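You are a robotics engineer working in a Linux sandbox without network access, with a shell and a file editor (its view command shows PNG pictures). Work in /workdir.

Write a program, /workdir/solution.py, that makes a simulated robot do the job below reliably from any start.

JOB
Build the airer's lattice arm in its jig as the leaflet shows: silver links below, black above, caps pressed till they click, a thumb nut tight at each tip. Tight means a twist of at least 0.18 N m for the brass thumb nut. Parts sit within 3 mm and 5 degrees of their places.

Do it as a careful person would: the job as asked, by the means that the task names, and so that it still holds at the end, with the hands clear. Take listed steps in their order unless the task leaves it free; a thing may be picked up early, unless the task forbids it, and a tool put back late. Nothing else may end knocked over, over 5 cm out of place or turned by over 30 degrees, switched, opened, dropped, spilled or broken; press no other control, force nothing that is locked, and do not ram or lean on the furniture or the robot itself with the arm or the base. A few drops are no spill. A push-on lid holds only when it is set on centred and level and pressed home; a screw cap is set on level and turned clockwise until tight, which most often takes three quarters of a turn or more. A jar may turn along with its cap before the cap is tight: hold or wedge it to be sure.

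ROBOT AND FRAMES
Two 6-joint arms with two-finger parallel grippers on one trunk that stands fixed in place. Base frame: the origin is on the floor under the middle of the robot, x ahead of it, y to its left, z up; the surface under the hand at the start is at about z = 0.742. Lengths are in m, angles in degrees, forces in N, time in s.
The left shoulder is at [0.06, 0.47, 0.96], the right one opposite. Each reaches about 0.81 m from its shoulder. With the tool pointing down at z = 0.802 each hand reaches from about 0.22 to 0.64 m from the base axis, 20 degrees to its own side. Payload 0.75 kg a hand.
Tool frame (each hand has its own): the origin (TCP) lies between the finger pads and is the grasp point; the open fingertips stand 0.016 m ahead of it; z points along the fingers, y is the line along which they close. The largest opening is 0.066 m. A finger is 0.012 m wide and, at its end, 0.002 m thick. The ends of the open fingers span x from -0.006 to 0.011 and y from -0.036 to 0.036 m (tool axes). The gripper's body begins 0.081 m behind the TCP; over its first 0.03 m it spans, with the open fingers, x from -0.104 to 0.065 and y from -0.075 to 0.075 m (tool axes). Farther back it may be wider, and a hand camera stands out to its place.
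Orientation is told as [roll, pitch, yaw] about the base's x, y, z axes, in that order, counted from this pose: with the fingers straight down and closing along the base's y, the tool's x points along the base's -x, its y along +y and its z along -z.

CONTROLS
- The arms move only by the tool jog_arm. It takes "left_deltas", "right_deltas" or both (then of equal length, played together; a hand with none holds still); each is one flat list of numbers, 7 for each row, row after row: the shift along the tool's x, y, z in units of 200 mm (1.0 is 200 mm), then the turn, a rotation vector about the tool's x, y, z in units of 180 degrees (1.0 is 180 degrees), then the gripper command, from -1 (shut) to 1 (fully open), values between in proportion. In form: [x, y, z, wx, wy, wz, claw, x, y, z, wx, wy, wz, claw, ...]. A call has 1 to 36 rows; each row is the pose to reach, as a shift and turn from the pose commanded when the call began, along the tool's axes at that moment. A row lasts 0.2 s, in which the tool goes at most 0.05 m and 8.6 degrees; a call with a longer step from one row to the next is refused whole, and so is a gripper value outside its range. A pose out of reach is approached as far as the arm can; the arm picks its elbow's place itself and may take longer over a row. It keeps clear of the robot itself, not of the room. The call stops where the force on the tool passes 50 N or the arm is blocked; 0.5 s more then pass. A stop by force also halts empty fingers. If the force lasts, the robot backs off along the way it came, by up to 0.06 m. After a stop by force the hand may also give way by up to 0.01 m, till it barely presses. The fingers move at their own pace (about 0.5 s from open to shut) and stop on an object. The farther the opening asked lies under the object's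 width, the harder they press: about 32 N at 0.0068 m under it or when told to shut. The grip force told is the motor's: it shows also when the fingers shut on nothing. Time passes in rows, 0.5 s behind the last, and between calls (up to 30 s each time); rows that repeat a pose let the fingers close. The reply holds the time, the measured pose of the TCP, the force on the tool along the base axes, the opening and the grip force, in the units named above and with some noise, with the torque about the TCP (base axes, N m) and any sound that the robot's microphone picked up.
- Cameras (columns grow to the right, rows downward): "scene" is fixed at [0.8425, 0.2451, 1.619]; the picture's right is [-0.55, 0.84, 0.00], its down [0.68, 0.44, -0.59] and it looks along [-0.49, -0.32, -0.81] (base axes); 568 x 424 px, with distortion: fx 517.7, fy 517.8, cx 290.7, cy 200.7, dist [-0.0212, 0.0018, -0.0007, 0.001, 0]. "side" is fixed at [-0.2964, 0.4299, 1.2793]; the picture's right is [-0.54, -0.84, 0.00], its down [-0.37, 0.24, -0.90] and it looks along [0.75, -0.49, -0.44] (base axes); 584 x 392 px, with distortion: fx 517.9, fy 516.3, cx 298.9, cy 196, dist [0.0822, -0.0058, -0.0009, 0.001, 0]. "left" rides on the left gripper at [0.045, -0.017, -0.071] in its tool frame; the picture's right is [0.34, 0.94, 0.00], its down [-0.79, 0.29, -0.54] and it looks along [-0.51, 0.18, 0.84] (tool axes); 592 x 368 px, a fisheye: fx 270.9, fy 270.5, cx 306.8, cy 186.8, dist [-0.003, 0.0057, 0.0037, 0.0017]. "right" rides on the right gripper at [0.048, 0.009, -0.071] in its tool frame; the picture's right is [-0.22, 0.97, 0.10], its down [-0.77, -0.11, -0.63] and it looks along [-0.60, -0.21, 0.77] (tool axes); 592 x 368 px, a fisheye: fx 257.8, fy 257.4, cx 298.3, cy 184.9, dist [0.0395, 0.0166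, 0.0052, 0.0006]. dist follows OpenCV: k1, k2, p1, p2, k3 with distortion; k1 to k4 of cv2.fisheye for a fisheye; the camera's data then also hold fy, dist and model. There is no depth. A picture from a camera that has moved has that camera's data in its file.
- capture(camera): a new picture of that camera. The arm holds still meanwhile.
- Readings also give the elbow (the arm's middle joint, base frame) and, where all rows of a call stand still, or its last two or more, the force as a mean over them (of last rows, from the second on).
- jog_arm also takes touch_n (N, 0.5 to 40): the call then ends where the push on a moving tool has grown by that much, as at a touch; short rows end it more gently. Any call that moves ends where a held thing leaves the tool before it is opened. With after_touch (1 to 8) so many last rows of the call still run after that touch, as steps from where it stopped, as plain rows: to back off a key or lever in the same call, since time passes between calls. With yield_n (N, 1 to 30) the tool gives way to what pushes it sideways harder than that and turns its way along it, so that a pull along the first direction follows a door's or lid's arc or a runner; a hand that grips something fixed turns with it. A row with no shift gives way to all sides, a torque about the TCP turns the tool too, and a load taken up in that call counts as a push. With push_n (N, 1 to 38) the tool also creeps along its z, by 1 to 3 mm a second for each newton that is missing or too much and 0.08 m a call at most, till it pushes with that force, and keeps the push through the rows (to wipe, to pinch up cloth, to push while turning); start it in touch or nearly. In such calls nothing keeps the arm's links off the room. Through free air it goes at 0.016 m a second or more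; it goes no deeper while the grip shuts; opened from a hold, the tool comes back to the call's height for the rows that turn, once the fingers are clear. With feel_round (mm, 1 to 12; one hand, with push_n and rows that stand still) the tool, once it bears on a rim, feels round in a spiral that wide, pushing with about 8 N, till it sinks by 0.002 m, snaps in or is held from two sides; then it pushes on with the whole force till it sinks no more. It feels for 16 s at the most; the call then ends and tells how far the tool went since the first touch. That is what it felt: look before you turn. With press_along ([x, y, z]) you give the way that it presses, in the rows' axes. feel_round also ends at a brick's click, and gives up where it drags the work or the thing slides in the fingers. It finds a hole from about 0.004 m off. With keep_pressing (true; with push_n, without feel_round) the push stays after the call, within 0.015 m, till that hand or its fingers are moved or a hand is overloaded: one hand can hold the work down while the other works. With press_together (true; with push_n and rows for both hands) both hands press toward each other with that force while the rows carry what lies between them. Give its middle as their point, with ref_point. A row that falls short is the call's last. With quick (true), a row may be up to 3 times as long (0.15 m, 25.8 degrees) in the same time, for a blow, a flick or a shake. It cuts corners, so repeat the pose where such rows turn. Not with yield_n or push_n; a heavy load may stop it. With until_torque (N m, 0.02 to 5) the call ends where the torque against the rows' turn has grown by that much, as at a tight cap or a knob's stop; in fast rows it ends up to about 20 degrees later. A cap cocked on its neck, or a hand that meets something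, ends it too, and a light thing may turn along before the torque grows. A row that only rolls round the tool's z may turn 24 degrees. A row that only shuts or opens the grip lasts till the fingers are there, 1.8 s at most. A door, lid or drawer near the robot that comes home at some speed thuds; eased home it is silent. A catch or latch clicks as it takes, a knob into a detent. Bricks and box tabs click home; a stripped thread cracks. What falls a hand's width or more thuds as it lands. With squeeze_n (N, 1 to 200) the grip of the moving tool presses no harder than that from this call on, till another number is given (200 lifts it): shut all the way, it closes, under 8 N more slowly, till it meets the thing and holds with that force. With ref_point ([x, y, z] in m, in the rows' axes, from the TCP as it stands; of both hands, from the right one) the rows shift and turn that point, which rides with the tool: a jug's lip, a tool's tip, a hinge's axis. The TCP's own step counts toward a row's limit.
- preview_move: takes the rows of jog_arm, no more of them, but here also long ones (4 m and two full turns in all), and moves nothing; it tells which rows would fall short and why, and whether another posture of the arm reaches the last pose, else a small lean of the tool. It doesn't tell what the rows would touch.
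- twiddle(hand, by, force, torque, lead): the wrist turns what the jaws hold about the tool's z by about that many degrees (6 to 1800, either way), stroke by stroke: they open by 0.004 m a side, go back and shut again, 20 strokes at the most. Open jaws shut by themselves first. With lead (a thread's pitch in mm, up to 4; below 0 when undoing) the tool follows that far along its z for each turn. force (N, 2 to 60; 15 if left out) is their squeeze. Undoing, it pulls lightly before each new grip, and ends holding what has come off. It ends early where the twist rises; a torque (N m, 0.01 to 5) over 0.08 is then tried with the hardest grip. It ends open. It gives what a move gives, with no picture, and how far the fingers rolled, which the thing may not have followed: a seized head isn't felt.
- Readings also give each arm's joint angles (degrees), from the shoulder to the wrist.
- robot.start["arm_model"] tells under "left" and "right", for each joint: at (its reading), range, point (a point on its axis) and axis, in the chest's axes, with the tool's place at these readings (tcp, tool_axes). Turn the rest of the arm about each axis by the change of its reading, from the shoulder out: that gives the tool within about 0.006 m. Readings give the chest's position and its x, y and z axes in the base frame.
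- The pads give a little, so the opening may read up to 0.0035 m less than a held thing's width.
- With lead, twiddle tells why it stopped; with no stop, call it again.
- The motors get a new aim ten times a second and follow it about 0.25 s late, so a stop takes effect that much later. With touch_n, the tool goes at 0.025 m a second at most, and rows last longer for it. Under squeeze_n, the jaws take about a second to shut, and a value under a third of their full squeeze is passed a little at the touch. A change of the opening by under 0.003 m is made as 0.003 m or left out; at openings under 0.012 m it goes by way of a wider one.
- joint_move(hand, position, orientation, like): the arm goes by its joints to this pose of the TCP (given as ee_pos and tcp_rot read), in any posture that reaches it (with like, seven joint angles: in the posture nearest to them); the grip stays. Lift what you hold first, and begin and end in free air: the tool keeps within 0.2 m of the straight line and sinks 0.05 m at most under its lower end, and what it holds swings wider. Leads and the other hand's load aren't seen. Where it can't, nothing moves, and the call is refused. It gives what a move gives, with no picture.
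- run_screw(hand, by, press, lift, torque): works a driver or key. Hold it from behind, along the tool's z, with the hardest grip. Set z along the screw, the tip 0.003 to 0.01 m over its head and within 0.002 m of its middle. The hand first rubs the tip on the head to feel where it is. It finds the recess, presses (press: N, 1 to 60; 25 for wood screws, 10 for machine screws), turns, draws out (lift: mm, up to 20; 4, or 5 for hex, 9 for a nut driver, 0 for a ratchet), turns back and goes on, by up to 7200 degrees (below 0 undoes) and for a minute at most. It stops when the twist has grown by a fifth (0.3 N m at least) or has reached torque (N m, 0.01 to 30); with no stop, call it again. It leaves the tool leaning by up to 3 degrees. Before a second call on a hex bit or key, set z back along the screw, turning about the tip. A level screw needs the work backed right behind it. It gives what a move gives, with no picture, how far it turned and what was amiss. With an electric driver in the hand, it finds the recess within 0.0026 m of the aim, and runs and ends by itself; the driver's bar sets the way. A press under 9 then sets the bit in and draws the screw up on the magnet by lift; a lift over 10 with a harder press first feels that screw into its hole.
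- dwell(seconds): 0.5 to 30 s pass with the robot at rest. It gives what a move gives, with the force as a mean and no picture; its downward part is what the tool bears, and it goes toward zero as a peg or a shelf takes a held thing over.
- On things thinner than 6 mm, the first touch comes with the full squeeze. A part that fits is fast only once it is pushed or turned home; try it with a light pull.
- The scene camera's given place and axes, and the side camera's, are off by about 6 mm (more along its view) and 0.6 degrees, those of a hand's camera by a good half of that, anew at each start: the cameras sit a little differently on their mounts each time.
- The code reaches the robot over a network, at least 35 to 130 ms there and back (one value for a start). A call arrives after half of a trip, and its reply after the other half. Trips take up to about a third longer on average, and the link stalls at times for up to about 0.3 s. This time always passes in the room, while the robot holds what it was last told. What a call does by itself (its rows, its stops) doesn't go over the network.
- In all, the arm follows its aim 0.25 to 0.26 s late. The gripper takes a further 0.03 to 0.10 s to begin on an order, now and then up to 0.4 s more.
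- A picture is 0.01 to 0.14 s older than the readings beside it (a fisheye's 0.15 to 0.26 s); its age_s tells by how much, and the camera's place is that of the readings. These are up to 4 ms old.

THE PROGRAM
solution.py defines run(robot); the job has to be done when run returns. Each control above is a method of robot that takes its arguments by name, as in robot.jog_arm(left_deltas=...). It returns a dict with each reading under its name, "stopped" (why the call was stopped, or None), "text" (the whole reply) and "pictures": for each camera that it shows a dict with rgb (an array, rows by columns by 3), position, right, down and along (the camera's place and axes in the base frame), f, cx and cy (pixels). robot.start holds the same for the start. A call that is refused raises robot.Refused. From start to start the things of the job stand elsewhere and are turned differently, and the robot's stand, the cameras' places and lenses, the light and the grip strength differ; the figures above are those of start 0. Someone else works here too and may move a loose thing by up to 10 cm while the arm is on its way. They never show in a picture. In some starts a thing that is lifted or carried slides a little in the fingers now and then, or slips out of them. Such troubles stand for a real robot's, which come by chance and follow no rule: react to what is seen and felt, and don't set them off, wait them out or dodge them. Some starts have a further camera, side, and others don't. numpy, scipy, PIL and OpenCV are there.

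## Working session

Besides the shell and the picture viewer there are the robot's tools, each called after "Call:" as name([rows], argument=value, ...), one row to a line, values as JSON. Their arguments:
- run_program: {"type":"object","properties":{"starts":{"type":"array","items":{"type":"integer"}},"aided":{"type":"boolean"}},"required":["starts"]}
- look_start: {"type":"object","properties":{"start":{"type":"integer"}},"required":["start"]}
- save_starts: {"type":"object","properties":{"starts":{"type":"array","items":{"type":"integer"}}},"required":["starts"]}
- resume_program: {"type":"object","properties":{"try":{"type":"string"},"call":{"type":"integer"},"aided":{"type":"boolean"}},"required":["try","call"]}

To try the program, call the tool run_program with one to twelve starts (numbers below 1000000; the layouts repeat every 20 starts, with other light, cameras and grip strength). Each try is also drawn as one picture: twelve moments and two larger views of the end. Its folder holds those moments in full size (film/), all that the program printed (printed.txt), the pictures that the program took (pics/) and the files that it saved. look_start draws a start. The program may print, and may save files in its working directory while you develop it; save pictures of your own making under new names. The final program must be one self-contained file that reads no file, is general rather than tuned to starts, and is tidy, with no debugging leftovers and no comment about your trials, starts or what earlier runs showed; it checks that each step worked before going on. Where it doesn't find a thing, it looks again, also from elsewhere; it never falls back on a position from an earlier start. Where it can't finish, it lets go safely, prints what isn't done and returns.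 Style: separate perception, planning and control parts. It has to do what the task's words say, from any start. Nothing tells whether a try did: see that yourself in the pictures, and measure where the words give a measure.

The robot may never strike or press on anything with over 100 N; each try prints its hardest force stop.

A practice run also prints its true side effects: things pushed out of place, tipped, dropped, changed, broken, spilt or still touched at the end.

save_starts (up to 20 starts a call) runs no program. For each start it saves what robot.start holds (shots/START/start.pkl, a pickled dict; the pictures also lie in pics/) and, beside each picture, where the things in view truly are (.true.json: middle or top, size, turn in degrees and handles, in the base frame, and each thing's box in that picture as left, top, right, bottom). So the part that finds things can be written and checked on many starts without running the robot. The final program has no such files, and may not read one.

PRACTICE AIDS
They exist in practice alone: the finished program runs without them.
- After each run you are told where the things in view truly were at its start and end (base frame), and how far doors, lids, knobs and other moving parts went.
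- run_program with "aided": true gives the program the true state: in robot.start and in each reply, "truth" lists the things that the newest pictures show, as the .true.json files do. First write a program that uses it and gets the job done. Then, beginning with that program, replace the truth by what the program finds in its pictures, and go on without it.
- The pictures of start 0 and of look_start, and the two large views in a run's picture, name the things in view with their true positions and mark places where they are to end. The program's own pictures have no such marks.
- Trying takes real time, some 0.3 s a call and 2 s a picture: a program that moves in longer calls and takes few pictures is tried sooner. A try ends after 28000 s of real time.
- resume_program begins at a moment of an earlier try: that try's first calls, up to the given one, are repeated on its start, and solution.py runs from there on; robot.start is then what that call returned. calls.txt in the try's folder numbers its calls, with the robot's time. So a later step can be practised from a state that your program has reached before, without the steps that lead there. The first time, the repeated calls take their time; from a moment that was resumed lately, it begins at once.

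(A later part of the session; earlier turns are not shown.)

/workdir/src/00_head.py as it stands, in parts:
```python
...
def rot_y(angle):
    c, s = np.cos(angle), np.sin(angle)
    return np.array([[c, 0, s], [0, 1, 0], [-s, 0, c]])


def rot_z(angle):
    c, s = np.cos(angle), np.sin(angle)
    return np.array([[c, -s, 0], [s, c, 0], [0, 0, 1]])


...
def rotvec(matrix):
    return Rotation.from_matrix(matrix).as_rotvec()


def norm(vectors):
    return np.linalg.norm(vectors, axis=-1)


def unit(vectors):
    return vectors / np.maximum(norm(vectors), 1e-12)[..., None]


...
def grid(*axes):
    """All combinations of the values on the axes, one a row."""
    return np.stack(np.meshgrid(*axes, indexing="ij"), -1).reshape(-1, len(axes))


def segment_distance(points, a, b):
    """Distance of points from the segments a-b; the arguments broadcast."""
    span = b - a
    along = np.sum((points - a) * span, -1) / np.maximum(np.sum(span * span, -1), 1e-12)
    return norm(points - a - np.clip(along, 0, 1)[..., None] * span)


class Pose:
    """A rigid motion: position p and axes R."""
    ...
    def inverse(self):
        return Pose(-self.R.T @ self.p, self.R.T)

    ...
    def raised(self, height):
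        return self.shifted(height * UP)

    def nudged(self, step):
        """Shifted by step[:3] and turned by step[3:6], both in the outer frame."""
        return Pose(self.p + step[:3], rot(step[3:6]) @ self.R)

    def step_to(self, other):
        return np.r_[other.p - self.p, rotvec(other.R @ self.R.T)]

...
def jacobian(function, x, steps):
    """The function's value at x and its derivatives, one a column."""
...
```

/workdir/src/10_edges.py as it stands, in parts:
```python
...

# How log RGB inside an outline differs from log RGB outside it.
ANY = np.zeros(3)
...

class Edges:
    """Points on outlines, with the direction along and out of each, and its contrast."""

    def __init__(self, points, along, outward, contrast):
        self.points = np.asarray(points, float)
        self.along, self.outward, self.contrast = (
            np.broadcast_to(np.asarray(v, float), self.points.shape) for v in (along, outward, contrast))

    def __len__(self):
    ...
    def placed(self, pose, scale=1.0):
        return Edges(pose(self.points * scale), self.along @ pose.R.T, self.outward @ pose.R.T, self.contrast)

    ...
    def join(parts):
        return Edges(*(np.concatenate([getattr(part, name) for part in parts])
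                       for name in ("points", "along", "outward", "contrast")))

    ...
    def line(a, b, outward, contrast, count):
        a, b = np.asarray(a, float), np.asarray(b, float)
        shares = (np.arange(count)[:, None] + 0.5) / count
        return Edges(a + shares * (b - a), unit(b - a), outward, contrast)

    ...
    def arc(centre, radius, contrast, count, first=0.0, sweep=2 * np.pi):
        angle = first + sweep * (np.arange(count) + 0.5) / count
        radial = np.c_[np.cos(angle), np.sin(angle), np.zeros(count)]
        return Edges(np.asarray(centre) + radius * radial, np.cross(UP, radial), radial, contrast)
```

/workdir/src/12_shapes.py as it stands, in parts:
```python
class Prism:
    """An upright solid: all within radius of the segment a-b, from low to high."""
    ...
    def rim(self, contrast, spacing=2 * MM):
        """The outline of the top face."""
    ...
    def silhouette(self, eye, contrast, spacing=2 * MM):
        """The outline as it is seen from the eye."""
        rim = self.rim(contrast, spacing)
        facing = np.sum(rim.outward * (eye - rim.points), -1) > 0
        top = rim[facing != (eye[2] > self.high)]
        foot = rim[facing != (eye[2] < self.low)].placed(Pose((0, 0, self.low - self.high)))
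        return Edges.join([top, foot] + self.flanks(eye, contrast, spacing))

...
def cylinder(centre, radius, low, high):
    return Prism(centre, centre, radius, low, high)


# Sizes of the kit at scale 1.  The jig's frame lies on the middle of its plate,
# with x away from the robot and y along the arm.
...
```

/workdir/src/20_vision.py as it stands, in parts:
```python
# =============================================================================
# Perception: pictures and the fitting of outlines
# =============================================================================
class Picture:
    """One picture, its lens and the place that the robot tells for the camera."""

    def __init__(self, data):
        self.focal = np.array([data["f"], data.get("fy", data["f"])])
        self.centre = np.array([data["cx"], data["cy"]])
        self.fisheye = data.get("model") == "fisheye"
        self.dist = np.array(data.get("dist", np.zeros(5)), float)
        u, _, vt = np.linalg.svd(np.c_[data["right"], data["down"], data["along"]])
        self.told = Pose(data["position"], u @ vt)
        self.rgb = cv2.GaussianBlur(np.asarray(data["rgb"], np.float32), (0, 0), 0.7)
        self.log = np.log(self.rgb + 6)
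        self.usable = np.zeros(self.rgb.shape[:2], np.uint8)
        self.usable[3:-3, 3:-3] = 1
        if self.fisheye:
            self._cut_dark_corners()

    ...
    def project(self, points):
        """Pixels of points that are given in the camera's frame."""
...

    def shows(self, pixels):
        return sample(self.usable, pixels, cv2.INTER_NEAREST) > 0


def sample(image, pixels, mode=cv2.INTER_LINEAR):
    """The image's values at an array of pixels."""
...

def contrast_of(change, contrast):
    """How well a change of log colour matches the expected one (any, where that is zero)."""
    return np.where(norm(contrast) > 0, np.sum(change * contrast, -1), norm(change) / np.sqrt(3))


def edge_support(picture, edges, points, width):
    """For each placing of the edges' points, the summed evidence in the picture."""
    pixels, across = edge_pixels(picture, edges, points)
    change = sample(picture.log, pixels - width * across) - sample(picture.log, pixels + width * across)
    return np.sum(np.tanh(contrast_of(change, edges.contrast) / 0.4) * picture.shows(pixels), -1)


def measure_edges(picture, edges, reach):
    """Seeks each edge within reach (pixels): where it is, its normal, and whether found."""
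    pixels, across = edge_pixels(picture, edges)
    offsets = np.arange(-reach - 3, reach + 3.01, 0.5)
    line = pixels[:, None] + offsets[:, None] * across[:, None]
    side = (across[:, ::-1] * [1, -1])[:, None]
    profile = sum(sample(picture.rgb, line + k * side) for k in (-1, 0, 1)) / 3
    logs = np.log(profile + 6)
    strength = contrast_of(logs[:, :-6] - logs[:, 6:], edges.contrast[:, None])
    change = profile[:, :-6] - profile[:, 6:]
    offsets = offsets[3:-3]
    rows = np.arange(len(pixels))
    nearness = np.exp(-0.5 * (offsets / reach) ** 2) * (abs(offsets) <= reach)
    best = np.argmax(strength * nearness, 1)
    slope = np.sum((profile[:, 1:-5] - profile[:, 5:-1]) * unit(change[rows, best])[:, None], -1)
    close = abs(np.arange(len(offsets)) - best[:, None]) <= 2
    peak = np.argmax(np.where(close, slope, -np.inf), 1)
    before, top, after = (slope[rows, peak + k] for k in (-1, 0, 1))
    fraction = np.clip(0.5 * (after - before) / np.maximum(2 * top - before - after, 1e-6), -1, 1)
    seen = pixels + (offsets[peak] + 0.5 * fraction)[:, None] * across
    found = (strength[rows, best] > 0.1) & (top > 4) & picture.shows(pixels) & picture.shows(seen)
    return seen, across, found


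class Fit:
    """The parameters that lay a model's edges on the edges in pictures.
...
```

```bash
cd /workdir
python3 - <<'E'
s=open('src/10_edges.py').read()
a=s.index("# How log RGB"); b=s.index("class Edges")
s=s[:a]+'''# The qualities of a colour (see qualities()).  An edge's contrast tells which of
# them are higher inside the outline than outside.
LIGHT, BLUE, RED, BRASS, GREY = np.eye(5)


'''+s[b:]
s=s.replace('''        self.along, self.outward, self.contrast = (
            np.broadcast_to(np.asarray(v, float), self.points.shape) for v in (along, outward, contrast))
''','''        self.along = np.broadcast_to(np.asarray(along, float), self.points.shape)
        self.outward = np.broadcast_to(np.asarray(outward, float), self.points.shape)
        self.contrast = np.broadcast_to(contrast, (len(self.points), len(LIGHT)))
''')
open('src/10_edges.py','w').write(s)
s=open('src/12_shapes.py').read()
s=s[:s.index("# Sizes of the kit")]+'''# The kit's sizes are given at scale 1; its true scale is measured with the jig.
PITCH = 75 * MM
SPLAY = 40 * DEG

# Crossings of the lattice as (across, along), link by link in the leaflet's
# order.  A short link's second crossing is a tip of the arm.
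SILVER_SEATS = [((-1, 0), (0, -1), (1, -2)), ((-1, 2), (0, 1), (1, 0)), ((-1, -2), (0, -3)), ((1, 2), (0, 3))]
BLACK_SEATS = [((-1, 0), (0, 1), (1, 2)), ((-1, -2), (0, -1), (1, 0)), ((-1, 2), (0, 3)), ((1, -2), (0, -3))]
TIPS = [(0, 3), (0, -3)]
PIVOTS = [crossing for seat in SILVER_SEATS for crossing in seat if crossing not in TIPS]


def node(crossing):
    """Where a crossing lies in the jig's frame."""
    return PITCH * np.array([crossing[0] * np.sin(SPLAY), crossing[1] * np.cos(SPLAY), 0])


def spans(seats):
    return [(node(a), node(b)) for seat in seats for a, b in zip(seat, seat[1:])]


class JigShape:
    """The blue plate.  Its frame has x away from the robot and y along the arm."""

    name = "jig"
    half = np.array([68.9, 195.15, 0]) * MM
    foot = -4.05 * MM
    socket_top = 12.9 * MM
    stripe_top = 1.26 * MM

    def __init__(self):
        sockets = [node(crossing) for crossing in PIVOTS + TIPS]
        self.posts = [cylinder((a + b) / 2, 3.6 * MM, 0, 16.8 * MM) for a, b in spans(BLACK_SEATS)]
        self.solids = [cylinder(centre, 9.35 * MM, 0, self.socket_top) for centre in sockets] + self.posts
        self.stripes = [Prism(a, b, 4.11 * MM, 0, self.stripe_top) for a, b in spans(SILVER_SEATS)]
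        self.marks = [Edges.arc(centre + self.socket_top * UP, 6.1 * MM, -LIGHT, 16) for centre in sockets]
        for a, b in spans(SILVER_SEATS):
            inset, side = 11 * MM * unit(b - a), np.cross(UP, unit(b - a))
            for out in (side, -side):
                shift = 4.11 * MM * out + self.stripe_top * UP
                self.marks.append(Edges.line(a + inset + shift, b - inset + shift, out, -BLUE, 12))

    def edges(self, eye):
        corners = self.half * [(1, 1, 0), (-1, 1, 0), (-1, -1, 0), (1, -1, 0), (1, 1, 0)]
        lines = []
        for a, b in zip(corners, corners[1:]):
            out = unit(a + b)
            drop = self.foot * UP * (out @ (eye - a) > 0)
            lines.append(Edges.line(a + drop, b + drop, out, BLUE, int(norm(b - a) / (4 * MM))))
        return Edges.join(lines + self.marks)


class LinkShape:
    """A flat link along x, with its underside at z = 0."""

    radius = 7.85 * MM

    def __init__(self, name, joints):
        self.name = name
        self.joints = PITCH * np.outer(np.arange(joints) - (joints - 1) / 2, [1, 0, 0])
        self.body = Prism(self.joints[0], self.joints[-1], self.radius, 0, self.height)
        self.solids = [self.body]


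class SilverLink(LinkShape):
    """A link with pins above and their heads below; a short one has its brass stud at +x."""

    height = 3.1 * MM
    washer_top = 4.2 * MM
    pin_top = 18.6 * MM
    stud_top = 21.2 * MM
    foot = -5.2 * MM

    def __init__(self, name, joints):
        super().__init__(name, joints)
        self.has_stud = joints == 2
        tops = [self.pin_top, self.stud_top] if self.has_stud else [self.pin_top] * joints
        self.pins = [cylinder(joint, 3.1 * MM, self.washer_top, top) for joint, top in zip(self.joints, tops)]
        self.solids += self.pins

    def edges(self, eye):
        return self.body.rim(GREY + 0.4 * LIGHT, 1.5 * MM)


class BlackLink(LinkShape):
    height = 4.1 * MM
    hole = 3.8 * MM
    foot = 0.0
    has_stud = False

    def edges(self, eye):
        contrast = 0.7 * (GREY - LIGHT)
        holes = Edges.join([Edges.arc(joint + self.height * UP, self.hole, -contrast, 16) for joint in self.joints])
        near_rims = holes[np.sum(holes.outward * (eye - holes.points), -1) > 0]
        return Edges.join([self.body.silhouette(eye, contrast, 1.5 * MM), near_rims])


class RoundShape:
    """A cap or nut, standing on z = 0 as it is fitted."""

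    foot = 0.0
    has_stud = False
    joints = np.zeros((1, 3))

    def __init__(self):
        self.body = cylinder((0, 0), self.radius, 0, self.height)
        self.solids = [self.body]


class CapShape(RoundShape):
    name = "cap"
    radius = 7.45 * MM
    height = 12.8 * MM

    def edges(self, eye):
        return self.body.silhouette(eye, RED, 1.2 * MM)


class NutShape(RoundShape):
    name = "thumb nut"
    radius = 12.2 * MM
    height = 11.9 * MM
    hole = 3.1 * MM

    def edges(self, eye):
        return Edges.join([self.body.silhouette(eye, BRASS, 1.5 * MM),
                           Edges.arc(self.height * UP, self.hole, -LIGHT, 24)])


JIG, CAP, NUT = JigShape(), CapShape(), NutShape()
LONG_SILVER, SHORT_SILVER = SilverLink("long silver link", 3), SilverLink("short silver link", 2)
LONG_BLACK, SHORT_BLACK = BlackLink("long black link", 3), BlackLink("short black link", 2)


class Fingers:
    """The fingers in the tool's frame, from points (x, distance behind the pad, z) in mm."""

    END = 15.6 * MM
    FRONT, BACK = 8.35 * MM, -1.4 * MM
    BLADE = [(8.4, 0, 15.6), (8.4, 2.2, 15.6), (-1.4, 0, 15.6), (-1.4, 2.2, 15.6), (16, 3.5, -22),
             (16, 18, -22), (-31, 8, -68), (-31, 35, -68), (10, 8, -68), (10, 35, -68)]
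    KNUCKLE = [(16, 4, -22), (16, 22, -22), (21, 5, -32), (21, 24, -32), (20, 6, -44),
               (20, 30, -44), (12, 8, -68), (12, 40, -68), (0, 8, -68), (0, 40, -68)]

    @staticmethod
    def points(points, sign, opening):
        return (np.array(points) * MM + [0, opening / 2, 0]) * [1, sign, 1]

    @classmethod
    def edges(cls, opening):
        lines = []
        for sign in (1, -1):
            for a, b, out, count in (((8.35, 2.2, 15.6), (14.7, 15.3, -15.5), (1, sign, 0), 20),
                                     ((7.3, 0, 15.6), (-0.4, 0, 15.6), (0, -sign, 1), 12),
                                     ((-1.4, 0, 15.6), (-17.5, 4.4, -29.5), (0, -sign, 0), 25)):
                lines.append(Edges.line(*cls.points([a, b], sign, opening), out, -LIGHT, count))
        return Edges.join(lines)

    @classmethod
    def hulls(cls, opening):
        for sign, corners in itertools.product((1, -1), (cls.BLADE, cls.KNUCKLE)):
            pairs = itertools.combinations(cls.points(corners, sign, opening), 2)
            yield np.concatenate([np.linspace(a, b, 6) for a, b in pairs])


class Thing:
    """A shape at a pose in the base frame, at the kit's scale."""

    def __init__(self, shape, pose, scale):
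        self.shape, self.pose, self.scale = shape, pose, scale

    def point(self, local):
        return self.pose(np.asarray(local) * self.scale)

    def local(self, points):
        return self.pose.inverse()(points) / self.scale

    @property
    def middle(self):
        return self.point(self.shape.height / 2 * UP)

    def distance(self, points):
        """How far the points are from the thing's outline, seen from above."""
        a, b = self.point(self.shape.joints[[0, -1]] + self.shape.height / 2 * UP)[:, :2]
        return segment_distance(points[..., :2], a, b) - self.shape.radius * self.scale

    def hides(self, points, eye, margin):
        points, eye = self.local(points), self.local(eye)
        return np.any([solid.hides(points, eye, margin) for solid in self.shape.solids], 0)


class ArmModel:
    """An arm's nominal kinematics: waist, shoulder, elbow, forearm roll, wrist pitch and roll."""

    def __init__(self, side, start):
        model = start["arm_model"][side]
        shoulder, elbow, wrist = np.array(model["point"])[[1, 3, 5]]
        self.side = side
        self.signs = np.array([-1, 1, 1, -1, 1, -1]) if side == "left" else np.ones(6)
        self.shoulder = start["chest position"] + shoulder
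        self.upper, self.fore, self.hand = norm(np.diff([shoulder, elbow, wrist, model["tcp"]], axis=0))
        self.bend = np.arccos((elbow - shoulder)[2] / self.upper) - model["at"][1] * DEG

    def frames(self, q):
        """The tool's pose, and a point on each joint's axis and that axis."""
        waist = rot_z(q[0])
        elbow = self.shoulder + self.upper * (waist @ rot_y(q[1] + self.bend))[:, 2]
        fore = waist @ rot_y(q[1] + q[2]) @ rot_z(q[3])
        wrist = elbow + self.fore * fore[:, 2]
        tool = fore @ rot_y(q[4]) @ rot_z(q[5])
        points = [self.shoulder, self.shoulder, elbow, wrist, wrist, wrist]
        axes = [UP, waist[:, 1], waist[:, 1], fore[:, 2], fore[:, 1], tool[:, 2]]
        return Pose(wrist + self.hand * tool[:, 2], tool), points, axes

    def pose(self, q):
        return self.frames(q)[0]

    def rates(self, q, focus=(0, 0, 0)):
        """Shift of a point of the tool, and the tool's turn, for a turn of each joint."""
        tool, points, axes = self.frames(q)
        return np.r_[np.cross(axes, tool(focus) - np.array(points)).T, np.array(axes).T]

    def joints(self, tool):
        """The joint angles for a pose; one that is out of reach gives a straight arm."""
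        wrist = tool((0, 0, -self.hand)) - self.shoulder
        cosine = (wrist @ wrist - self.upper ** 2 - self.fore ** 2) / (2 * self.upper * self.fore)
        elbow = np.arccos(np.clip(cosine, -1, 1))
        waist = np.arctan2(wrist[1], wrist[0])
        shoulder = np.arctan2(norm(wrist[:2]), wrist[2]) - np.arctan2(
            self.fore * np.sin(elbow), self.upper + self.fore * np.cos(elbow))
        rest = (rot_z(waist) @ rot_y(shoulder + elbow)).T @ tool.R
        return np.array([waist, shoulder - self.bend, elbow + self.bend, np.arctan2(rest[1, 2], rest[0, 2]),
                         np.arccos(np.clip(rest[2, 2], -1, 1)), np.arctan2(rest[2, 1], -rest[2, 0])])

    def read_pose(self, reply):
        turn = Rotation.from_euler("xyz", reply[self.side + "_tcp_rot"], degrees=True).as_matrix()
        return Pose(reply[self.side + "_ee_pos"], turn @ rot_y(np.pi))

    def read_joints(self, reply):
        """The told joint angles, made finer with the told pose."""
        q = np.delete(reply[self.side + "_joint angles"], 2) * DEG * self.signs
        weight = np.repeat([7.0, 1.0], 3)
        rates = weight[:, None] * self.rates(q)
        miss = weight * self.pose(q).step_to(self.read_pose(reply))
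        return q + np.linalg.solve(rates.T @ rates + np.eye(6), rates.T @ miss)


'''
open('src/12_shapes.py','w').write(s)
s=open('src/20_vision.py').read()
s=s.replace("def __init__(self, data):","def __init__(self, data, white=(1, 1, 1)):")
s=s.replace('''(0, 0), 0.7)
        self.log = np.log(self.rgb + 6)
''','''(0, 0), 0.7) / np.float32(white)
''')
s=s.replace('''    def shows(self, pixels):''','''    def cover(self, points):
        """Marks what lies behind a convex body (camera frame) as hidden."""
        hull = cv2.convexHull(np.round(self.project(points)).astype(np.int32))
        cv2.fillConvexPoly(self.usable, hull, 0)
        cv2.polylines(self.usable, [hull], True, 0, 7)

    def shows(self, pixels):''')
a=s.index("def contrast_of"); b=s.index("def edge_support")
s=s[:a]+'''def qualities(rgb):
    """How light, blue, red, brassy and grey colours are; only the first depends on the light."""
    r, g, b = np.moveaxis(np.log(rgb + 5), -1, 0)
    tint = r - 2 * g + b
    return np.stack([(r + g + b) / 3, b - r, tint, g - b, -np.hypot(b - r, tint)], -1)


'''+s[b:]
s=s.replace('''    change = sample(picture.log, pixels - width * across) - sample(picture.log, pixels + width * across)
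    return np.sum(np.tanh(contrast_of(change, edges.contrast) / 0.4) * picture.shows(pixels), -1)''','''    inside, outside = (qualities(sample(picture.rgb, pixels + k * across)) for k in (-width, width))
    strength = np.sum((inside - outside) * edges.contrast, -1)
    return np.sum(np.tanh(strength / 0.4) * picture.shows(pixels), -1)''')
s=s.replace('''    logs = np.log(profile + 6)
    strength = contrast_of(logs[:, :-6] - logs[:, 6:], edges.contrast[:, None])''','''    looks = qualities(profile)
    strength = np.sum((looks[:, :-6] - looks[:, 6:]) * edges.contrast[:, None], -1)''')
open('src/20_vision.py','w').write(s)
E
cat > src/22_calib.py <<'E'
# =============================================================================
# Perception: the jig, and where the hands and their cameras truly are
# =============================================================================

class View:
    """A picture with the true pose of its camera and, for a hand's camera, of the tool."""

    def __init__(self, picture, camera, tool=None):
        self.picture, self.camera, self.tool = picture, camera, tool
        self.into = camera.inverse()

    def pixels(self, points):
        return self.picture.project(self.into(points))

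    def shows(self, points):
        return self.picture.shows(self.pixels(points))

    def looks(self, points):
        return qualities(sample(self.picture.rgb, self.pixels(points)))

    def on_level(self, pixels, height):
        """Where the rays of pixels meet a level plane."""
        rays = self.picture.rays(pixels) @ self.camera.R.T
        return self.camera.p + rays * ((height - self.camera.p[2]) / np.minimum(rays[:, 2], -1e-3))[:, None]

    def edges_of(self, thing, others=()):
        """The thing's edges, in its own frame, that this view should show."""
        edges = thing.shape.edges(thing.local(self.camera.p))
        edges = edges[self.shows(thing.point(edges.points))]
        points = thing.point(edges.points)
        hidden = np.zeros(len(edges), bool)
        for other in [thing, *others]:
            if other.pose.tilt < 30 * DEG:
                hidden |= other.hides(points, self.camera.p, -0.3 * MM if other is thing else 0.8 * MM)
        return edges[~hidden]


def best_nudge(view, edges, pivot, covariance, widths):
    """Seeks the shift and turn about the pivot that lays edges (base frame) best on the picture."""
    draws = np.random.default_rng(0)
    root = np.linalg.cholesky(covariance)
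    seen = edges.placed(view.into)
    best = np.zeros((1, 6))
    for stage, width in enumerate(widths):
        count = 1200 if stage else 5000
        steps = np.resize(best, (count, 6)) + draws.normal(size=(count, 6)) @ root.T * 1.2 / 3.5 ** stage
        turns = Rotation.from_rotvec(steps[:, 3:]).as_matrix().transpose(0, 2, 1)
        points = view.into((edges.points - pivot) @ turns + pivot + steps[:, None, :3])
        best = steps[np.argsort(-edge_support(view.picture, seen, points, width))[:8]]
    return best[0]


def find_jig(views, level):
    """The jig's rough pose: the blue oblong with less blue all round it."""
    cell = 4 * MM
    xs, ys = np.arange(0.15, 0.8, cell), np.arange(-0.5, 0.5, cell)
    points = grid(xs, ys, [level]).reshape(len(xs), len(ys), 3)
    blue, seen = 0, 0
    for view in views:
        looks, shown = view.looks(points) @ BLUE, view.shows(points)
        if shown.any():
            blue = blue + shown * np.clip((looks - np.percentile(looks[shown], 60) - 0.2) / 0.3, 0, 1)
            seen = seen + shown
    blue = np.float32(blue / np.maximum(seen, 1))
    offsets = grid(np.arange(-45, 46) * cell, np.arange(-65, 66) * cell, [0]).reshape(91, 131, 3)
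    best, pose = 0.4, None
    for yaw in np.arange(-24, 25, 2) * DEG:
        beyond = np.max((abs(offsets @ rot_z(yaw)) - JIG.half)[..., :2], -1)
        inside, around = beyond < 0, (beyond > 0) & (beyond < 0.035)
        score = cv2.filter2D(blue, -1, np.float32(inside / inside.sum() - around / around.sum()))
        if score.max() > best:
            best, pose = score.max(), Pose(points.reshape(-1, 3)[score.argmax()], rot_z(yaw))
    return pose


class Calibration:
    """The jig's pose and scale and both arms' errors, fitted to all sightings of the jig.

    An arm's errors are the shift and tilt of its base, each joint's offset and
    gain, and the shift and tilt of its tool.
    """

    JIG_SPREAD = np.r_[0.02, 0.02, 0.012, 2 * DEG, 0.06]
    ARM_SPREAD = np.r_[[1 * MM] * 3, [0.25 * DEG] * 2, np.array([1, 0.6, 0.6, 3, 3, 3]) * DEG,
                       [0.004] * 6, [0.6 * MM] * 3, [0.3 * DEG] * 2]
    SCATTER = np.diag(np.repeat([0.3 * MM, 0.08 * DEG], 3) ** 2)
    ERRORS = {"left": slice(5, 27), "right": slice(27, 49)}

    def __init__(self, arms, rough_jig):
        self.arms, self.rough_jig = arms, rough_jig
        self.mounts = {}
        self.sightings = []
        self.x = np.zeros(49)
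        self.refit()

    def jig(self, x=None):
        x = self.x if x is None else x
        return Thing(JIG, self.rough_jig.nudged(np.r_[x[:3], 0, 0, x[3]]), 1 + x[4])

    def _errors(self, side, x):
        errors = (self.x if x is None else x)[self.ERRORS[side]]
        shoulder = Pose(self.arms[side].shoulder)
        base = shoulder.nudged(np.r_[errors[:5], 0]) @ shoulder.inverse()
        return base, errors[5:11], 1 + errors[11:17], Pose().nudged(np.r_[errors[17:], 0])

    def tool(self, side, joints, x=None):
        """The tool's true pose at these readings of the joints."""
        base, offsets, gains, flange = self._errors(side, x)
        return base @ self.arms[side].pose(joints * gains + offsets) @ flange

    def joints(self, side, tool):
        """The readings of the joints at which the tool truly has this pose."""
        base, offsets, gains, flange = self._errors(side, None)
        return (self.arms[side].joints(base.inverse() @ tool @ flange.inverse()) - offsets) / gains

    def _in_jig(self, side, joints, seen):
        """The step from a camera pose in the jig's frame to the expected one, with its derivatives."""
        def miss(x):
            jig, camera = self.jig(x), self.tool(side, joints, x) @ self.mounts[side]
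            return seen.step_to(Pose(jig.local(camera.p), jig.pose.R.T @ camera.R))
        return jacobian(miss, self.x, np.full(len(self.x), 1e-5))

    def expect(self, side, joints):
        """The camera's pose in the jig's frame, and the covariance of its error."""
        jig, camera = self.jig(), self.tool(side, joints) @ self.mounts[side]
        pose = Pose(jig.local(camera.p), jig.pose.R.T @ camera.R)
        slopes = self._in_jig(side, joints, pose)[1]
        return pose, slopes @ np.linalg.solve(self.information, slopes.T) + self.SCATTER

    def add(self, side, joints, seen, information):
        weight = np.linalg.solve(np.eye(6) + information @ self.SCATTER, information)
        self.sightings.append((side, joints, seen, weight))
        self._absorb(self.sightings[-1:])

    def refit(self):
        """Takes all sightings in anew, starting from the present estimate."""
        self.information = np.diag(np.r_[self.JIG_SPREAD, self.ARM_SPREAD, self.ARM_SPREAD] ** -2.0)
        self.pull = np.zeros(len(self.x))
        self._absorb(self.sightings)

    def _absorb(self, sightings):
        for side, joints, seen, weight in sightings:
            miss, slopes = self._in_jig(side, joints, seen)
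            self.information += slopes.T @ weight @ slopes
            self.pull += slopes.T @ weight @ (slopes @ self.x - miss)
        self.x = np.linalg.solve(self.information, self.pull)


class HandCamera:
    """Turns a hand camera's pictures into views, and calibrates itself on the way."""

    MOUNT_SPREAD = np.r_[2 * MM, 2 * MM, 5 * MM, [0.35 * DEG] * 3]
    FULL_OPENING = 0.066

    def __init__(self, side, start, calibration):
        self.side, self.calibration = side, calibration
        told = Picture(start["pictures"][side]).told
        self.told_mount = calibration.arms[side].read_pose(start).inverse() @ told
        calibration.mounts[side] = self.told_mount
        self.finger_pictures = []
        self.whites = []

    def view(self, data, joints, opening, things, held=None):
        """held is the thing in the fingers, with its pose in the tool's frame."""
        if opening > self.FULL_OPENING - 0.5 * MM and len(self.finger_pictures) < 5:
            self.finger_pictures.append((Picture(data), Fingers.edges(opening)))
            self._fit_mount()
        mount = self.calibration.mounts[self.side]
        picture = Picture(data, np.median(self.whites, 0) if self.whites else (1, 1, 1))
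        for hull in Fingers.hulls(opening):
            picture.cover(mount.inverse()(hull))
        if held:
            things = [*things, Thing(held.shape, self.calibration.tool(self.side, joints) @ held.pose, held.scale)]
        camera = self._sight_jig(picture, joints, things)
        self.saw_jig = camera is not None
        camera = camera or self.calibration.tool(self.side, joints) @ mount
        view = View(picture, camera, camera @ mount.inverse())
        if self.saw_jig and len(self.whites) < 6:
            self._note_white(View(Picture(data), camera), view)
        return view

    def _fit_mount(self):
        """Finds the camera's place on the hand from the outlines of the open fingers."""
        steps = np.arange(-7, 7.1) * MM
        shifts = grid(steps, steps, 2.2 * steps)
        support = 0
        for picture, edges in self.finger_pictures[-3:]:
            seen = edges[::2].placed(self.told_mount.inverse())
            support = support + edge_support(picture, seen, seen.points - shifts[:, None], 3)

        def model(x):
            into = (self.told_mount @ Pose().nudged(x)).inverse()
            return [(picture, edges.placed(into)) for picture, edges in self.finger_pictures]

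        fit = Fit(model, self.MOUNT_SPREAD, (4, 2), np.r_[shifts[np.argmax(support)], 0, 0, 0])
        self.calibration.mounts[self.side] = self.told_mount @ Pose().nudged(fit.x)
        self.calibration.refit()

    def _sight_jig(self, picture, joints, things):
        """The camera's pose by the jig's outlines, or None if too little of them shows."""
        jig = self.calibration.jig()
        expected, covariance = self.calibration.expect(self.side, joints)

        def in_base(pose):
            jig = self.calibration.jig()
            return Pose(jig.point(pose.p), jig.pose.R @ pose.R)

        def visible(step):
            return View(picture, in_base(expected.nudged(step))).edges_of(jig, things)

        step, stages = np.zeros(6), [(4, 2)]
        doubt = np.sqrt(np.trace(covariance[3:, 3:]) + np.trace(covariance[:3, :3]) / expected.p[2] ** 2)
        if doubt > 0.8 * DEG and len(visible(step)) > 40:
            edges = visible(step)
            nudge = best_nudge(View(picture, expected), edges[::len(edges) // 120 + 1], expected.p,
                               covariance, (7, 4, 2))
            step, stages = -np.r_[rot(-nudge[3:]) @ nudge[:3], nudge[3:]], [(8, 5), (3, 2)]
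        for reaches in stages:
            edges = visible(step)
            if len(edges) < 40:
                return None
            fit = Fit(lambda x: [(picture, edges.placed(expected.nudged(x).inverse()))], covariance, reaches, step)
            step = fit.x
        self.fit = fit
        if fit.share < 0.6 or step @ np.linalg.solve(covariance, step) > 60:
            return None
        unpulled = np.linalg.solve(fit.information + 1e-3 * np.linalg.inv(covariance),
                                   np.linalg.solve(fit.covariance, step))
        self.calibration.add(self.side, joints, expected.nudged(unpulled), fit.information)
        return in_base(expected.nudged(step))

    def _note_white(self, raw, view):
        """Notes the colour cast, which shows on the jig's white stripes."""
        points = np.concatenate([np.linspace(a, b, 11)[3:-3] for a, b in spans(SILVER_SEATS)])
        points = self.calibration.jig().point(points + JIG.stripe_top * UP)
        colours = sample(raw.picture.rgb, raw.pixels(points))[view.shows(points)]
        colours = colours[colours.max(1) < 240]
        if len(colours) > 3:
            self.whites.append(np.median(colours / colours.mean(1, keepdims=True), 0))


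E
cat > src/40_control.py <<'E'
# =============================================================================
# Control
# =============================================================================

class Interrupted(Failed):
    """A call ended before its last row."""


class Friction:
    """How far a joint's command has to lie from where the joint is to come to rest."""

    FORWARD = np.array([0.13, -0.25, 0.05, 0.16, 0.2, 0.18]) * DEG
    BACKWARD = np.array([-0.13, -2.6, -0.75, -0.16, -0.2, -0.18]) * DEG
    SCATTER = np.array([0.07, 0.07, 0.17, 0.14, 0.16, 0.2]) * DEG

    def __init__(self, arm):
        self.arm = arm
        self.forward, self.backward = self.FORWARD.copy(), self.BACKWARD.copy()
        self.drift = np.zeros(6)

    def lead(self, q, ways):
        """The lead at posture q for joints that go forward (1) or backward (-1), or stay (0)."""
        _, points, axes = self.arm.frames(q)
        upper, fore, tool = np.cross([unit(points[2] - points[1]), axes[3], axes[5]], -UP)
        sag = -DEG * np.array([0, (1.2 * upper + 0.8 * fore + 0.16 * tool) @ axes[1] - 1.6,
                               (1.2 * fore + 0.24 * tool) @ axes[2] - 1.08,
                               0.55 * tool @ axes[3], 0.45 * tool @ axes[4], 0])
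        resting = np.maximum((self.forward + self.backward) / 2, self.forward - 0.6 * DEG)
        return sag + self.drift + np.select([ways > 0, ways < 0], [self.forward, self.backward], resting)

    def learn(self, before, after, aim, ways):
        """Takes in how the joints came to rest after a free move."""
        surplus = np.clip(aim - after - self.lead(after, ways), -0.5 * DEG, 0.5 * DEG)
        moved = (after - before) * ways > 0.06 * DEG
        surplus *= moved | (surplus * ways > 0)
        self.drift = 0.8 * self.drift + 0.3 * surplus
        self.forward += 0.1 * surplus * (ways > 0) + 0.01 * (self.FORWARD - self.forward)
        self.backward += 0.1 * surplus * (ways < 0) + 0.01 * (self.BACKWARD - self.backward)


class Hand:
    """Moves one hand to true poses, making up for the joints' friction and sag."""

    STIFFNESS = np.array([100.0, 100.0, 60.0, 20.0, 20.0, 10.0])

    def __init__(self, robot, side, calibration):
        self.robot, self.side, self.calibration = robot, side, calibration
        self.arm = calibration.arms[side]
        self.friction = Friction(self.arm)
        self.claw = 1.0
        self.sounds = []
        self._read(robot.start)
        self.aim, self.aim_known = self.joints, False

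    @property
    def pose(self):
        return self.calibration.tool(self.side, self.joints)

    def _read(self, reply):
        self.joints = self.arm.read_joints(reply)
        self.opening = reply[self.side + "_gripper_width"]
        self.force = np.array(reply[self.side + "_force"])
        self.moment = np.array(reply[self.side + "_moment"])
        self.text = reply["text"]

    def _lose_aim(self):
        self.aim, self.aim_known = self.joints + self.friction.lead(self.joints, np.zeros(6)), False

    def _regain_aim(self):
        """Makes the commanded pose known again by an absolute move on the spot."""
        pose = self.arm.pose(self.aim)
        angles = Rotation.from_matrix(pose.R @ rot_y(np.pi)).as_euler("xyz", degrees=True)
        try:
            reply = self.robot.joint_move(hand=self.side, position=pose.p.tolist(), orientation=angles.tolist())
        except self.robot.Refused:
            return
        self._read(reply)
        self.aim_known = not reply["stopped"]

    def _play(self, aims, rest=0):
        """Commands these joint angles one after the other, then rests for some rows."""
        rows, last = [], self.aim
        for aim in aims:
            step = self.arm.pose(last).step_to(self.arm.pose(aim))
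            count = int(max(norm(step[:3]) / 0.045, norm(step[3:]) / (8 * DEG))) + 1
            rows += list(np.linspace(last, aim, count + 1)[1:])
            last = aim
        rows += [last] * rest
        for first in range(0, len(rows), 36):
            start, deltas = self.arm.pose(self.aim).inverse(), []
            for aim in rows[first:first + 36]:
                step = start @ self.arm.pose(aim)
                deltas += np.round(np.r_[step.p / 0.2, rotvec(step.R) / np.pi, self.claw], 8).tolist()
            reply = self.robot.jog_arm(**{self.side + "_deltas": deltas})
            self._read(reply)
            self.aim = aim
            if reply["stopped"] or "out of reach" in reply["text"]:
                self._lose_aim()
                raise Interrupted(f"the {self.side} hand was stopped: {reply['stopped'] or 'out of reach'}")

    def _follow(self, path, rest):
        """Takes the joints along a path of postures."""
        aims, last, ways = [], self.joints, np.zeros(6)
        turned_at = self.joints
        for q in path:
            new = np.where(abs(q - last) > 0.03 * DEG, np.sign(q - last), ways)
            turned_at = np.where(new != ways, last, turned_at)
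            if not aims:
                aims.append(last + self.friction.lead(last, new))
            aims.append(q + self.friction.lead(q, new))
            last, ways = q, new
        self._play(aims, rest)
        self.friction.learn(turned_at, self.joints, self.aim, ways * (abs(last - turned_at) > 0.5 * DEG))

    def travel(self, goal):
        """Swings through free air to a pose; the fingertips' height changes evenly on the way."""
        if not self.aim_known:
            self._regain_aim()
        tips = Fingers.END * UP
        start, end = self.joints, self.calibration.joints(self.side, goal)
        first, last = self.arm.pose(start)(tips), self.arm.pose(end)(tips)
        count = int(max(norm(last - first) / 0.025, abs(end - start).max() / (5 * DEG))) + 2
        path = []
        for share in (1 - np.cos(np.linspace(0, np.pi, count + 1)[1:])) / 2:
            pose = self.arm.pose(start + share * (end - start))
            path.append(self.arm.joints(pose.raised((first + share * (last - first) - pose(tips))[2])))
        self._follow(path, rest=2)

    def glide(self, goal, focus=(0, 0, 0), pace=0.008, rest=1):
        """Moves to a pose so that the focus, a point of the tool, goes in a straight line."""
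        start, end = self.pose @ Pose(focus), goal @ Pose(focus)
        step = start.step_to(end)
        count = int(max(norm(step[:3]) / pace, norm(step[3:]) / (4 * DEG))) + 1
        poses = (start.nudged(step * k / count) @ Pose(focus).inverse() for k in range(1, count + 1))
        self._follow([self.calibration.joints(self.side, pose) for pose in poses], rest)

    def miss(self, goal, focus):
        """The shift of the focus and the turn that are left to a goal."""
        return (self.pose @ Pose(focus)).step_to(goal @ Pose(focus))

    def nudge(self, miss, focus, tolerance, free=True):
        """One small move, by those joints that make up most of the miss for the least scatter."""
        rates = self.arm.rates(self.joints, focus) / tolerance[:, None]
        wanted = miss / tolerance
        best, turns = np.inf, None
        for chosen in grid(*[[0, 1]] * 6)[1:]:
            part = rates * chosen
            trial = np.linalg.solve(part.T @ part + np.eye(6) / (4 * DEG) ** 2, part.T @ wanted)
            cost = np.sum((part @ trial - wanted) ** 2) + np.sum((part * Friction.SCATTER) ** 2)
            if cost < best:
                best, turns = cost, trial
        before, ways = self.joints, np.sign(turns)
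        self._play([before + turns + self.friction.lead(before, ways)])
        if free:
            self.friction.learn(before, self.joints, self.aim, ways)

    def settle(self, goal, focus, tolerance, tries=20):
        """Nudges until the miss is within the tolerance, which widens slowly; tells if it got there."""
        for attempt in range(tries):
            miss = self.miss(goal, focus)
            share = miss / tolerance
            if max(norm(share[:2]), abs(share[2:]).max()) < 1 + 0.6 * attempt / tries:
                return True
            self.nudge(miss, focus, tolerance)
        return False

    def open_to(self, opening):
        self.claw = float(np.clip(2 * opening / HandCamera.FULL_OPENING - 1, -1, 1))
        self._play([self.aim], rest=2)

    def rest(self):
        self._play([self.aim])


E
cat > src/30_plan.py <<'E'
# =============================================================================
# Planning
# =============================================================================

def tolerance(sideways, height, tilt, yaw):
    """A tolerance on a pose, from millimetres and degrees."""
    return np.r_[np.array([sideways, sideways, height]) * MM, np.array([tilt, tilt, yaw]) * DEG]


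def pointing(position, heading, lean):
    """The tool with its fingers down, their tips leaning toward the heading and its camera behind."""
    return Pose(position, rot_z(heading) @ rot_y(np.pi - lean))


E
cat > rec.py <<'E'

# ---- dev recorder ----
import pickle as _pk, time as _tm, traceback as _tb
np.set_printoptions(precision=2,suppress=True,linewidth=200)
_OUT=open('dev.txt','w')
def dbg(*a): print(f'[{len(Rec.log)-1}]',*a,file=_OUT,flush=True)
class Rec:
    log=[]
    def __init__(s,robot): s.r=robot; s.start=robot.start; s.Refused=robot.Refused; s.log.append(('start',{},robot.start))
    def __getattr__(s,name):
        def call(**k):
            try: r=getattr(s.r,name)(**k)
            except s.r.Refused as e: dbg('REFUSED',name,e); raise
            s.log.append((name,k,r))
            extra=[l for l in r['text'].split('\n') if not l.startswith(('time_s','left_','right_','chest','taken')) and 'joints allow' not in l]
            if extra or r['stopped']: dbg('TEXT',name,extra,r['stopped'])
            return r
        return call
_run=run
def run(robot):
    try: _run(Rec(robot))
    except Exception: dbg(_tb.format_exc()); print(_tb.format_exc()[-600:])
    finally: dbg('cpu',_tm.process_time()); _pk.dump(Rec.log,open('log.pkl','wb'))
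E
cat > e6.py <<'E'
def setup(robot):
    st=robot.start
    views=[View(p,p.told) for p in (Picture(st['pictures'][c]) for c in('scene','side') if c in st['pictures'])]
    cal=Calibration({s:ArmModel(s,st) for s in SIDES},find_jig(views,.757))
    H={s:Hand(robot,s,cal) for s in SIDES}; C={s:HandCamera(s,st,cal) for s in SIDES}
    def look(s,things=(),held=None,data=None):
        h=H[s]; v=C[s].view(data or robot.capture(camera=s)['pictures'][s],h.joints,h.opening,things,held)
        dbg('look',s,C[s].saw_jig,C[s].fit.count,round(C[s].fit.share,2),C[s].fit.x[:3]*1e3,C[s].fit.x[3:]/DEG,'jig',cal.jig().pose.p*1e3,round(cal.jig().scale,4)); return v
    for s in SIDES: look(s,data=st['pictures'][s])
    for s,g in zip(SIDES,(1,-1)): H[s].travel(pointing((.3,g*.36,.96),-g*20*DEG,0))
    for s,g in zip(SIDES,(1,-1)):
        for x,y,z,hd,ln in((-.04,.28,.17,0,-8),(-.14,.09,.17,0,0),(-.01,.05,.11,-45,22),(0,.12,.09,-90,15),(.0,.15,.08,45,0),(.0,.26,.12,-90,0)):
            H[s].travel(cal.jig().pose@pointing((x,g*y,z),g*hd*DEG,ln*DEG)); look(s)
        H[s].travel(pointing((.3,g*.36,.96),-g*20*DEG,0))
    cal.refit(); dbg(cal.x[5:27]/cal.ARM_SPREAD,cal.x[27:]/cal.ARM_SPREAD,[np.median(C[s].whites,0) for s in SIDES])
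    return cal,H,C,look
E
cat > e7.py <<'E'
def run(robot):
    cal,H,C,look=setup(robot)
    if abs(robot.start['left_ee_pos'][0]-.3389)>1e-4: return
    h=H['left']; f=np.array([3,0,20])*MM; tol=tolerance(.4,1,1,.4)
    for x,y,hd,ln in((0,.1,-45,10),(.04,0,-45,25),(0,.17,0,0),(-.05,0,-50,15),(-.1,.2,-90,0)):
        g=cal.jig().pose@pointing((x,y,.1),hd*DEG,ln*DEG); h.travel(g); dbg('travel',h.miss(g,f)*[1e3,1e3,1e3,57,57,57])
        g=g.raised(-.02); h.glide(g); dbg('glide',h.miss(g,f)*[1e3,1e3,1e3,57,57,57])
        for k in range(3):
            ok=h.settle(g,f,tol); dbg('settle',ok,h.miss(g,f)*[1e3,1e3,1e3,57,57,57])
            g=g.raised(-.003); h.nudge(h.miss(g,f),f,tol); dbg('   down',h.miss(g,f)*[1e3,1e3,1e3,57,57,57])
        g=g.raised(.02); h.glide(g); dbg('up',h.miss(g,f)*[1e3,1e3,1e3,57,57,57])
E
cat src/*.py e6.py e7.py rec.py > solution.py
```

```text
(no output)
```

Call:
run_program(starts=[0], aided=true)

```text
start 0: the program ran to its end; ended at 151 s after 92 calls; force stops 0; side effects: none; picture: runs/008_start0/film.png
truly, at the start (base frame, m): long silver link middle [0.459, 0.272, 0.773], turned 99.0 degrees; long silver link middle [0.427, 0.278, 0.773], turned 100.0 degrees; short silver link middle [0.371, 0.268, 0.775], turned 57.0 degrees; short silver link middle [0.318, 0.274, 0.775], turned -93.0 degrees; long black link middle [0.49, -0.329, 0.769], turned 99.0 degrees; long black link middle [0.441, -0.324, 0.769], turned 92.0 degrees; short black link middle [0.396, -0.327, 0.769], turned -69.0 degrees; short black link middle [0.346, -0.329, 0.769], turned -104.0 degrees; red pivot cap middle [0.305, 0.079, 0.759], turned -165.0 degrees; red pivot cap middle [0.272, -0.043, 0.748], turned 62.0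 degrees; red pivot cap middle [0.309, -0.052, 0.759], turned -50.0 degrees; red pivot cap middle [0.323, -0.123, 0.759], turned -29.0 degrees; red pivot cap middle [0.342, 0.038, 0.759], turned 68.0 degrees; red pivot cap middle [0.366, 0.012, 0.759], turned 56.0 degrees; brass thumb nut middle [0.29, 0.167, 0.759], turned 177.0 degrees; red pivot cap middle [0.344, -0.064, 0.759], turned -175.0 degrees
truly, at the end (base frame, m): long silver link middle [0.459, 0.272, 0.773], turned 99.0 degrees; long silver link middle [0.427, 0.278, 0.773], turned 100.0 degrees; short silver link middle [0.371, 0.268, 0.775], turned 57.0 degrees; short silver link middle [0.318, 0.274, 0.775], turned -93.0 degrees; long black link middle [0.49, -0.329, 0.769], turned 99.0 degrees; long black link middle [0.441, -0.324, 0.769], turned 92.0 degrees; short black link middle [0.396, -0.327, 0.769], turned -69.0 degrees; short black link middle [0.346, -0.329, 0.769], turned -104.0 degrees; red pivot cap middle [0.305, 0.079, 0.759], turned -165.0 degrees; red pivot cap middle [0.272, -0.043, 0.748], turned 62.0 degrees; red pivot cap middle [0.309, -0.052, 0.759], turned -50.0 degrees; red pivot cap middle [0.323, -0.123, 0.759], turned -29.0 degrees; red pivot cap middle [0.342, 0.038, 0.759], turned 68.0 degrees; red pivot cap middle [0.366, 0.012, 0.759], turned 56.0 degrees; brass thumb nut middle [0.29, 0.167, 0.759], turned 177.0 degrees; red pivot cap middle [0.344, -0.064, 0.759], turned -175.0 degrees
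```

```bash
cd /workdir; cat $(ls -d runs/*|tail -1)/dev.txt | sed 's/  */ /g'
```

```text
[0] look left True 370 1.0 [ 1.25 -5.09 -3.3 ] [ 1.94 -0.04 -0.84] jig [456.85 -27.72 756.56] 1.007
[0] look right True 413 0.97 [-0.38 -9.54 6.09] [2.41 2.89 1. ] jig [451.4 -24.11 764.57] 0.9737
[6] look left True 260 0.95 [ 2.38 -4.48 2.04] [-0.16 0.01 0.07] jig [453.16 -24.48 761.94] 0.9896
[8] look left True 310 0.99 [ 1.47 -0.32 0.36] [0.06 0.18 0.04] jig [452.16 -23.85 763.25] 0.9885
[10] look left True 355 1.0 [-1.44 -0.54 0.12] [-0.03 0.05 -0.16] jig [453.29 -24.5 761.74] 0.99
[12] look left True 468 0.99 [-0.12 -0.47 0.3 ] [0.11 0.03 0.12] jig [453.51 -24.47 761.33] 0.9907
[14] look left True 173 1.0 [-0.06 -0.47 0.48] [-0.03 -0.05 0.06] jig [453.09 -24.14 761.59] 0.9905
[16] look left True 486 0.93 [ 0.26 -0.2 0.18] [-0.02 -0.03 0.05] jig [453.33 -24.33 761.55] 0.9912
[19] look right True 152 0.93 [ 0.3 -0.7 0.01] [-0.06 -0.04 -0.01] jig [453.44 -23.77 761.54] 0.9903
[21] look right True 308 0.98 [ 1.35 -0.57 -0.02] [ 0.05 0.1 -0.15] jig [453.38 -24.12 761.83] 0.991
[23] look right True 327 1.0 [-1.84 0.6 -0.33] [ 0.35 0.16 -0.01] jig [453.02 -23.61 761.89] 0.9907
[25] look right True 454 1.0 [ 0.19 -0.18 -0.12] [0.2 0.07 0.19] jig [453.07 -23.63 762.12] 0.9908
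[27] look right True 154 1.0 [-0.5 0.57 -0.05] [0.02 0.04 0.1 ] jig [453.04 -23.79 761.96] 0.9912
[29] look right True 513 0.95 [0.16 0.12 0.03] [ 0.01 -0.04 0.02] jig [452.98 -23.74 761.92] 0.9912
[30] [-0.04 0.66 -0.09 0.48 -0.88 0.02 -0.16 0.52 0.24 0.48 0.21 -0.11 0.31 -0.48 0.1 0.5 -0.15 -0.44 0.04 -0.09 0.16 -0.2 ] [ 0.05 -0.69 0.06 0.81 1. -0.98 -0.44 -0.21 1.18 0.48 -0.89 -0.76 -0.24 -0.35 0.01 -0.13 0.09 -0.4 0.46 -0.35 -0.01 -0.35] [array([0.95, 1.05, 1. ], dtype=float32), array([0.94, 1.01, 1.04], dtype=float32)]
[31] travel [ 0.48 -1.17 -0.65 -0.18 0.08 0.15]
[32] glide [-0.93 0.39 -0.64 0.1 0.18 -0.21]
[33] settle True [ 0.15 -0.31 -0.46 -0.07 -0.1 -0.23]
[34] down [ 0.01 -0.28 0.14 -0.21 -0.11 -0.02]
[34] settle True [ 0.01 -0.28 0.14 -0.21 -0.11 -0.02]
[35] down [ 0.54 -0.19 1.82 -0.32 -0.37 0.02]
[39] settle True [ 0.32 0.05 0.12 -0.16 -0.3 -0. ]
[40] down [-0.26 1.38 -2.03 0.14 -0.13 0. ]
[41] up [-0.22 -0.22 1.76 -0.25 -0.14 -0.05]
[42] travel [ 0.43 1.66 -2.83 0.34 0.23 0.24]
[43] glide [ 0.47 1.58 -2.67 0.44 0.19 0.05]
[44] settle True [-0.22 -0.08 0.16 -0.08 0.34 0.12]
[45] down [-0.8 0.15 -2.65 0.02 0.53 0.09]
[47] settle True [ 0.03 -0.23 -0.06 -0.2 0.13 0.02]
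[48] down [-0.28 1.03 -3.29 0.08 0.27 0.07]
[52] settle True [-0.42 -0.14 0.36 -0.42 0.15 0.06]
[53] down [ 0.81 0.49 -0.42 -0.24 -0.31 -0.04]
[54] up [-1.15 2.05 -0.91 0.12 0.12 0.34]
[55] travel [-0.52 1.13 -0.31 0.32 0.22 -0.07]
[56] glide [-0.04 -0.6 -1.21 -0.17 -0.06 -0.04]
[59] settle True [-0.25 0.28 -0.27 0.02 -0.01 -0.05]
[60] down [ 0.52 -0.24 -0.05 -0.23 -0.28 -0.04]
[63] settle True [ 0.36 -0.21 0.08 -0.24 -0.25 -0.04]
[64] down [ 0.06 -0.04 0.31 -0.31 -0.24 -0.06]
[64] settle True [ 0.06 -0.04 0.31 -0.31 -0.24 -0.06]
[65] down [ 0.53 -0.15 -0.7 -0.36 -0.42 -0.08]
[66] up [-0.09 0.05 0.89 -0.11 -0.01 -0.07]
[67] travel [-0.84 1.55 -0.71 0.05 0.33 -0.06]
[68] glide [ 0.01 -0.18 -0.48 0.22 -0.05 0.11]
[68] settle True [ 0.01 -0.18 -0.48 0.22 -0.05 0.11]
[69] down [-0.08 -0.01 0.14 0.16 -0.11 0.12]
[69] settle True [-0.08 -0.01 0.14 0.16 -0.11 0.12]
[70] down [ 0.57 -0.91 0.7 -0.2 -0.32 0.15]
[71] settle True [-0.27 -0.08 0.7 0.01 -0.17 0.11]
[72] down [-0.47 0.47 -2.37 0.16 -0.11 0.12]
[73] up [-0.02 -0.51 2. 0.13 -0.06 0.08]
[74] travel [ 1.14 0.79 -1.77 0.12 0.13 -0.15]
[75] glide [ 1.23 -1.08 2.41 -0.34 -0.34 -0.07]
[79] settle True [ 0.12 -0.21 -0.84 -0.02 0.1 -0.18]
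[80] down [ 0.71 -0.2 1.77 -0.25 -0.26 -0.16]
[85] settle True [ 0.03 -0.05 0.11 -0.27 -0.15 0.02]
[86] down [ 0.63 -0.52 -0.38 -0.51 -0.37 0.03]
[90] settle True [ 0.05 -0.38 -0.51 -0.44 -0.38 -0.08]
[91] down [ 0.06 -0.4 1.21 -0.61 -0.55 -0.08]
[92] up [-0.08 -0.64 0.18 -0.13 -0.11 -0.12]
[92] cpu 4.550812465
```

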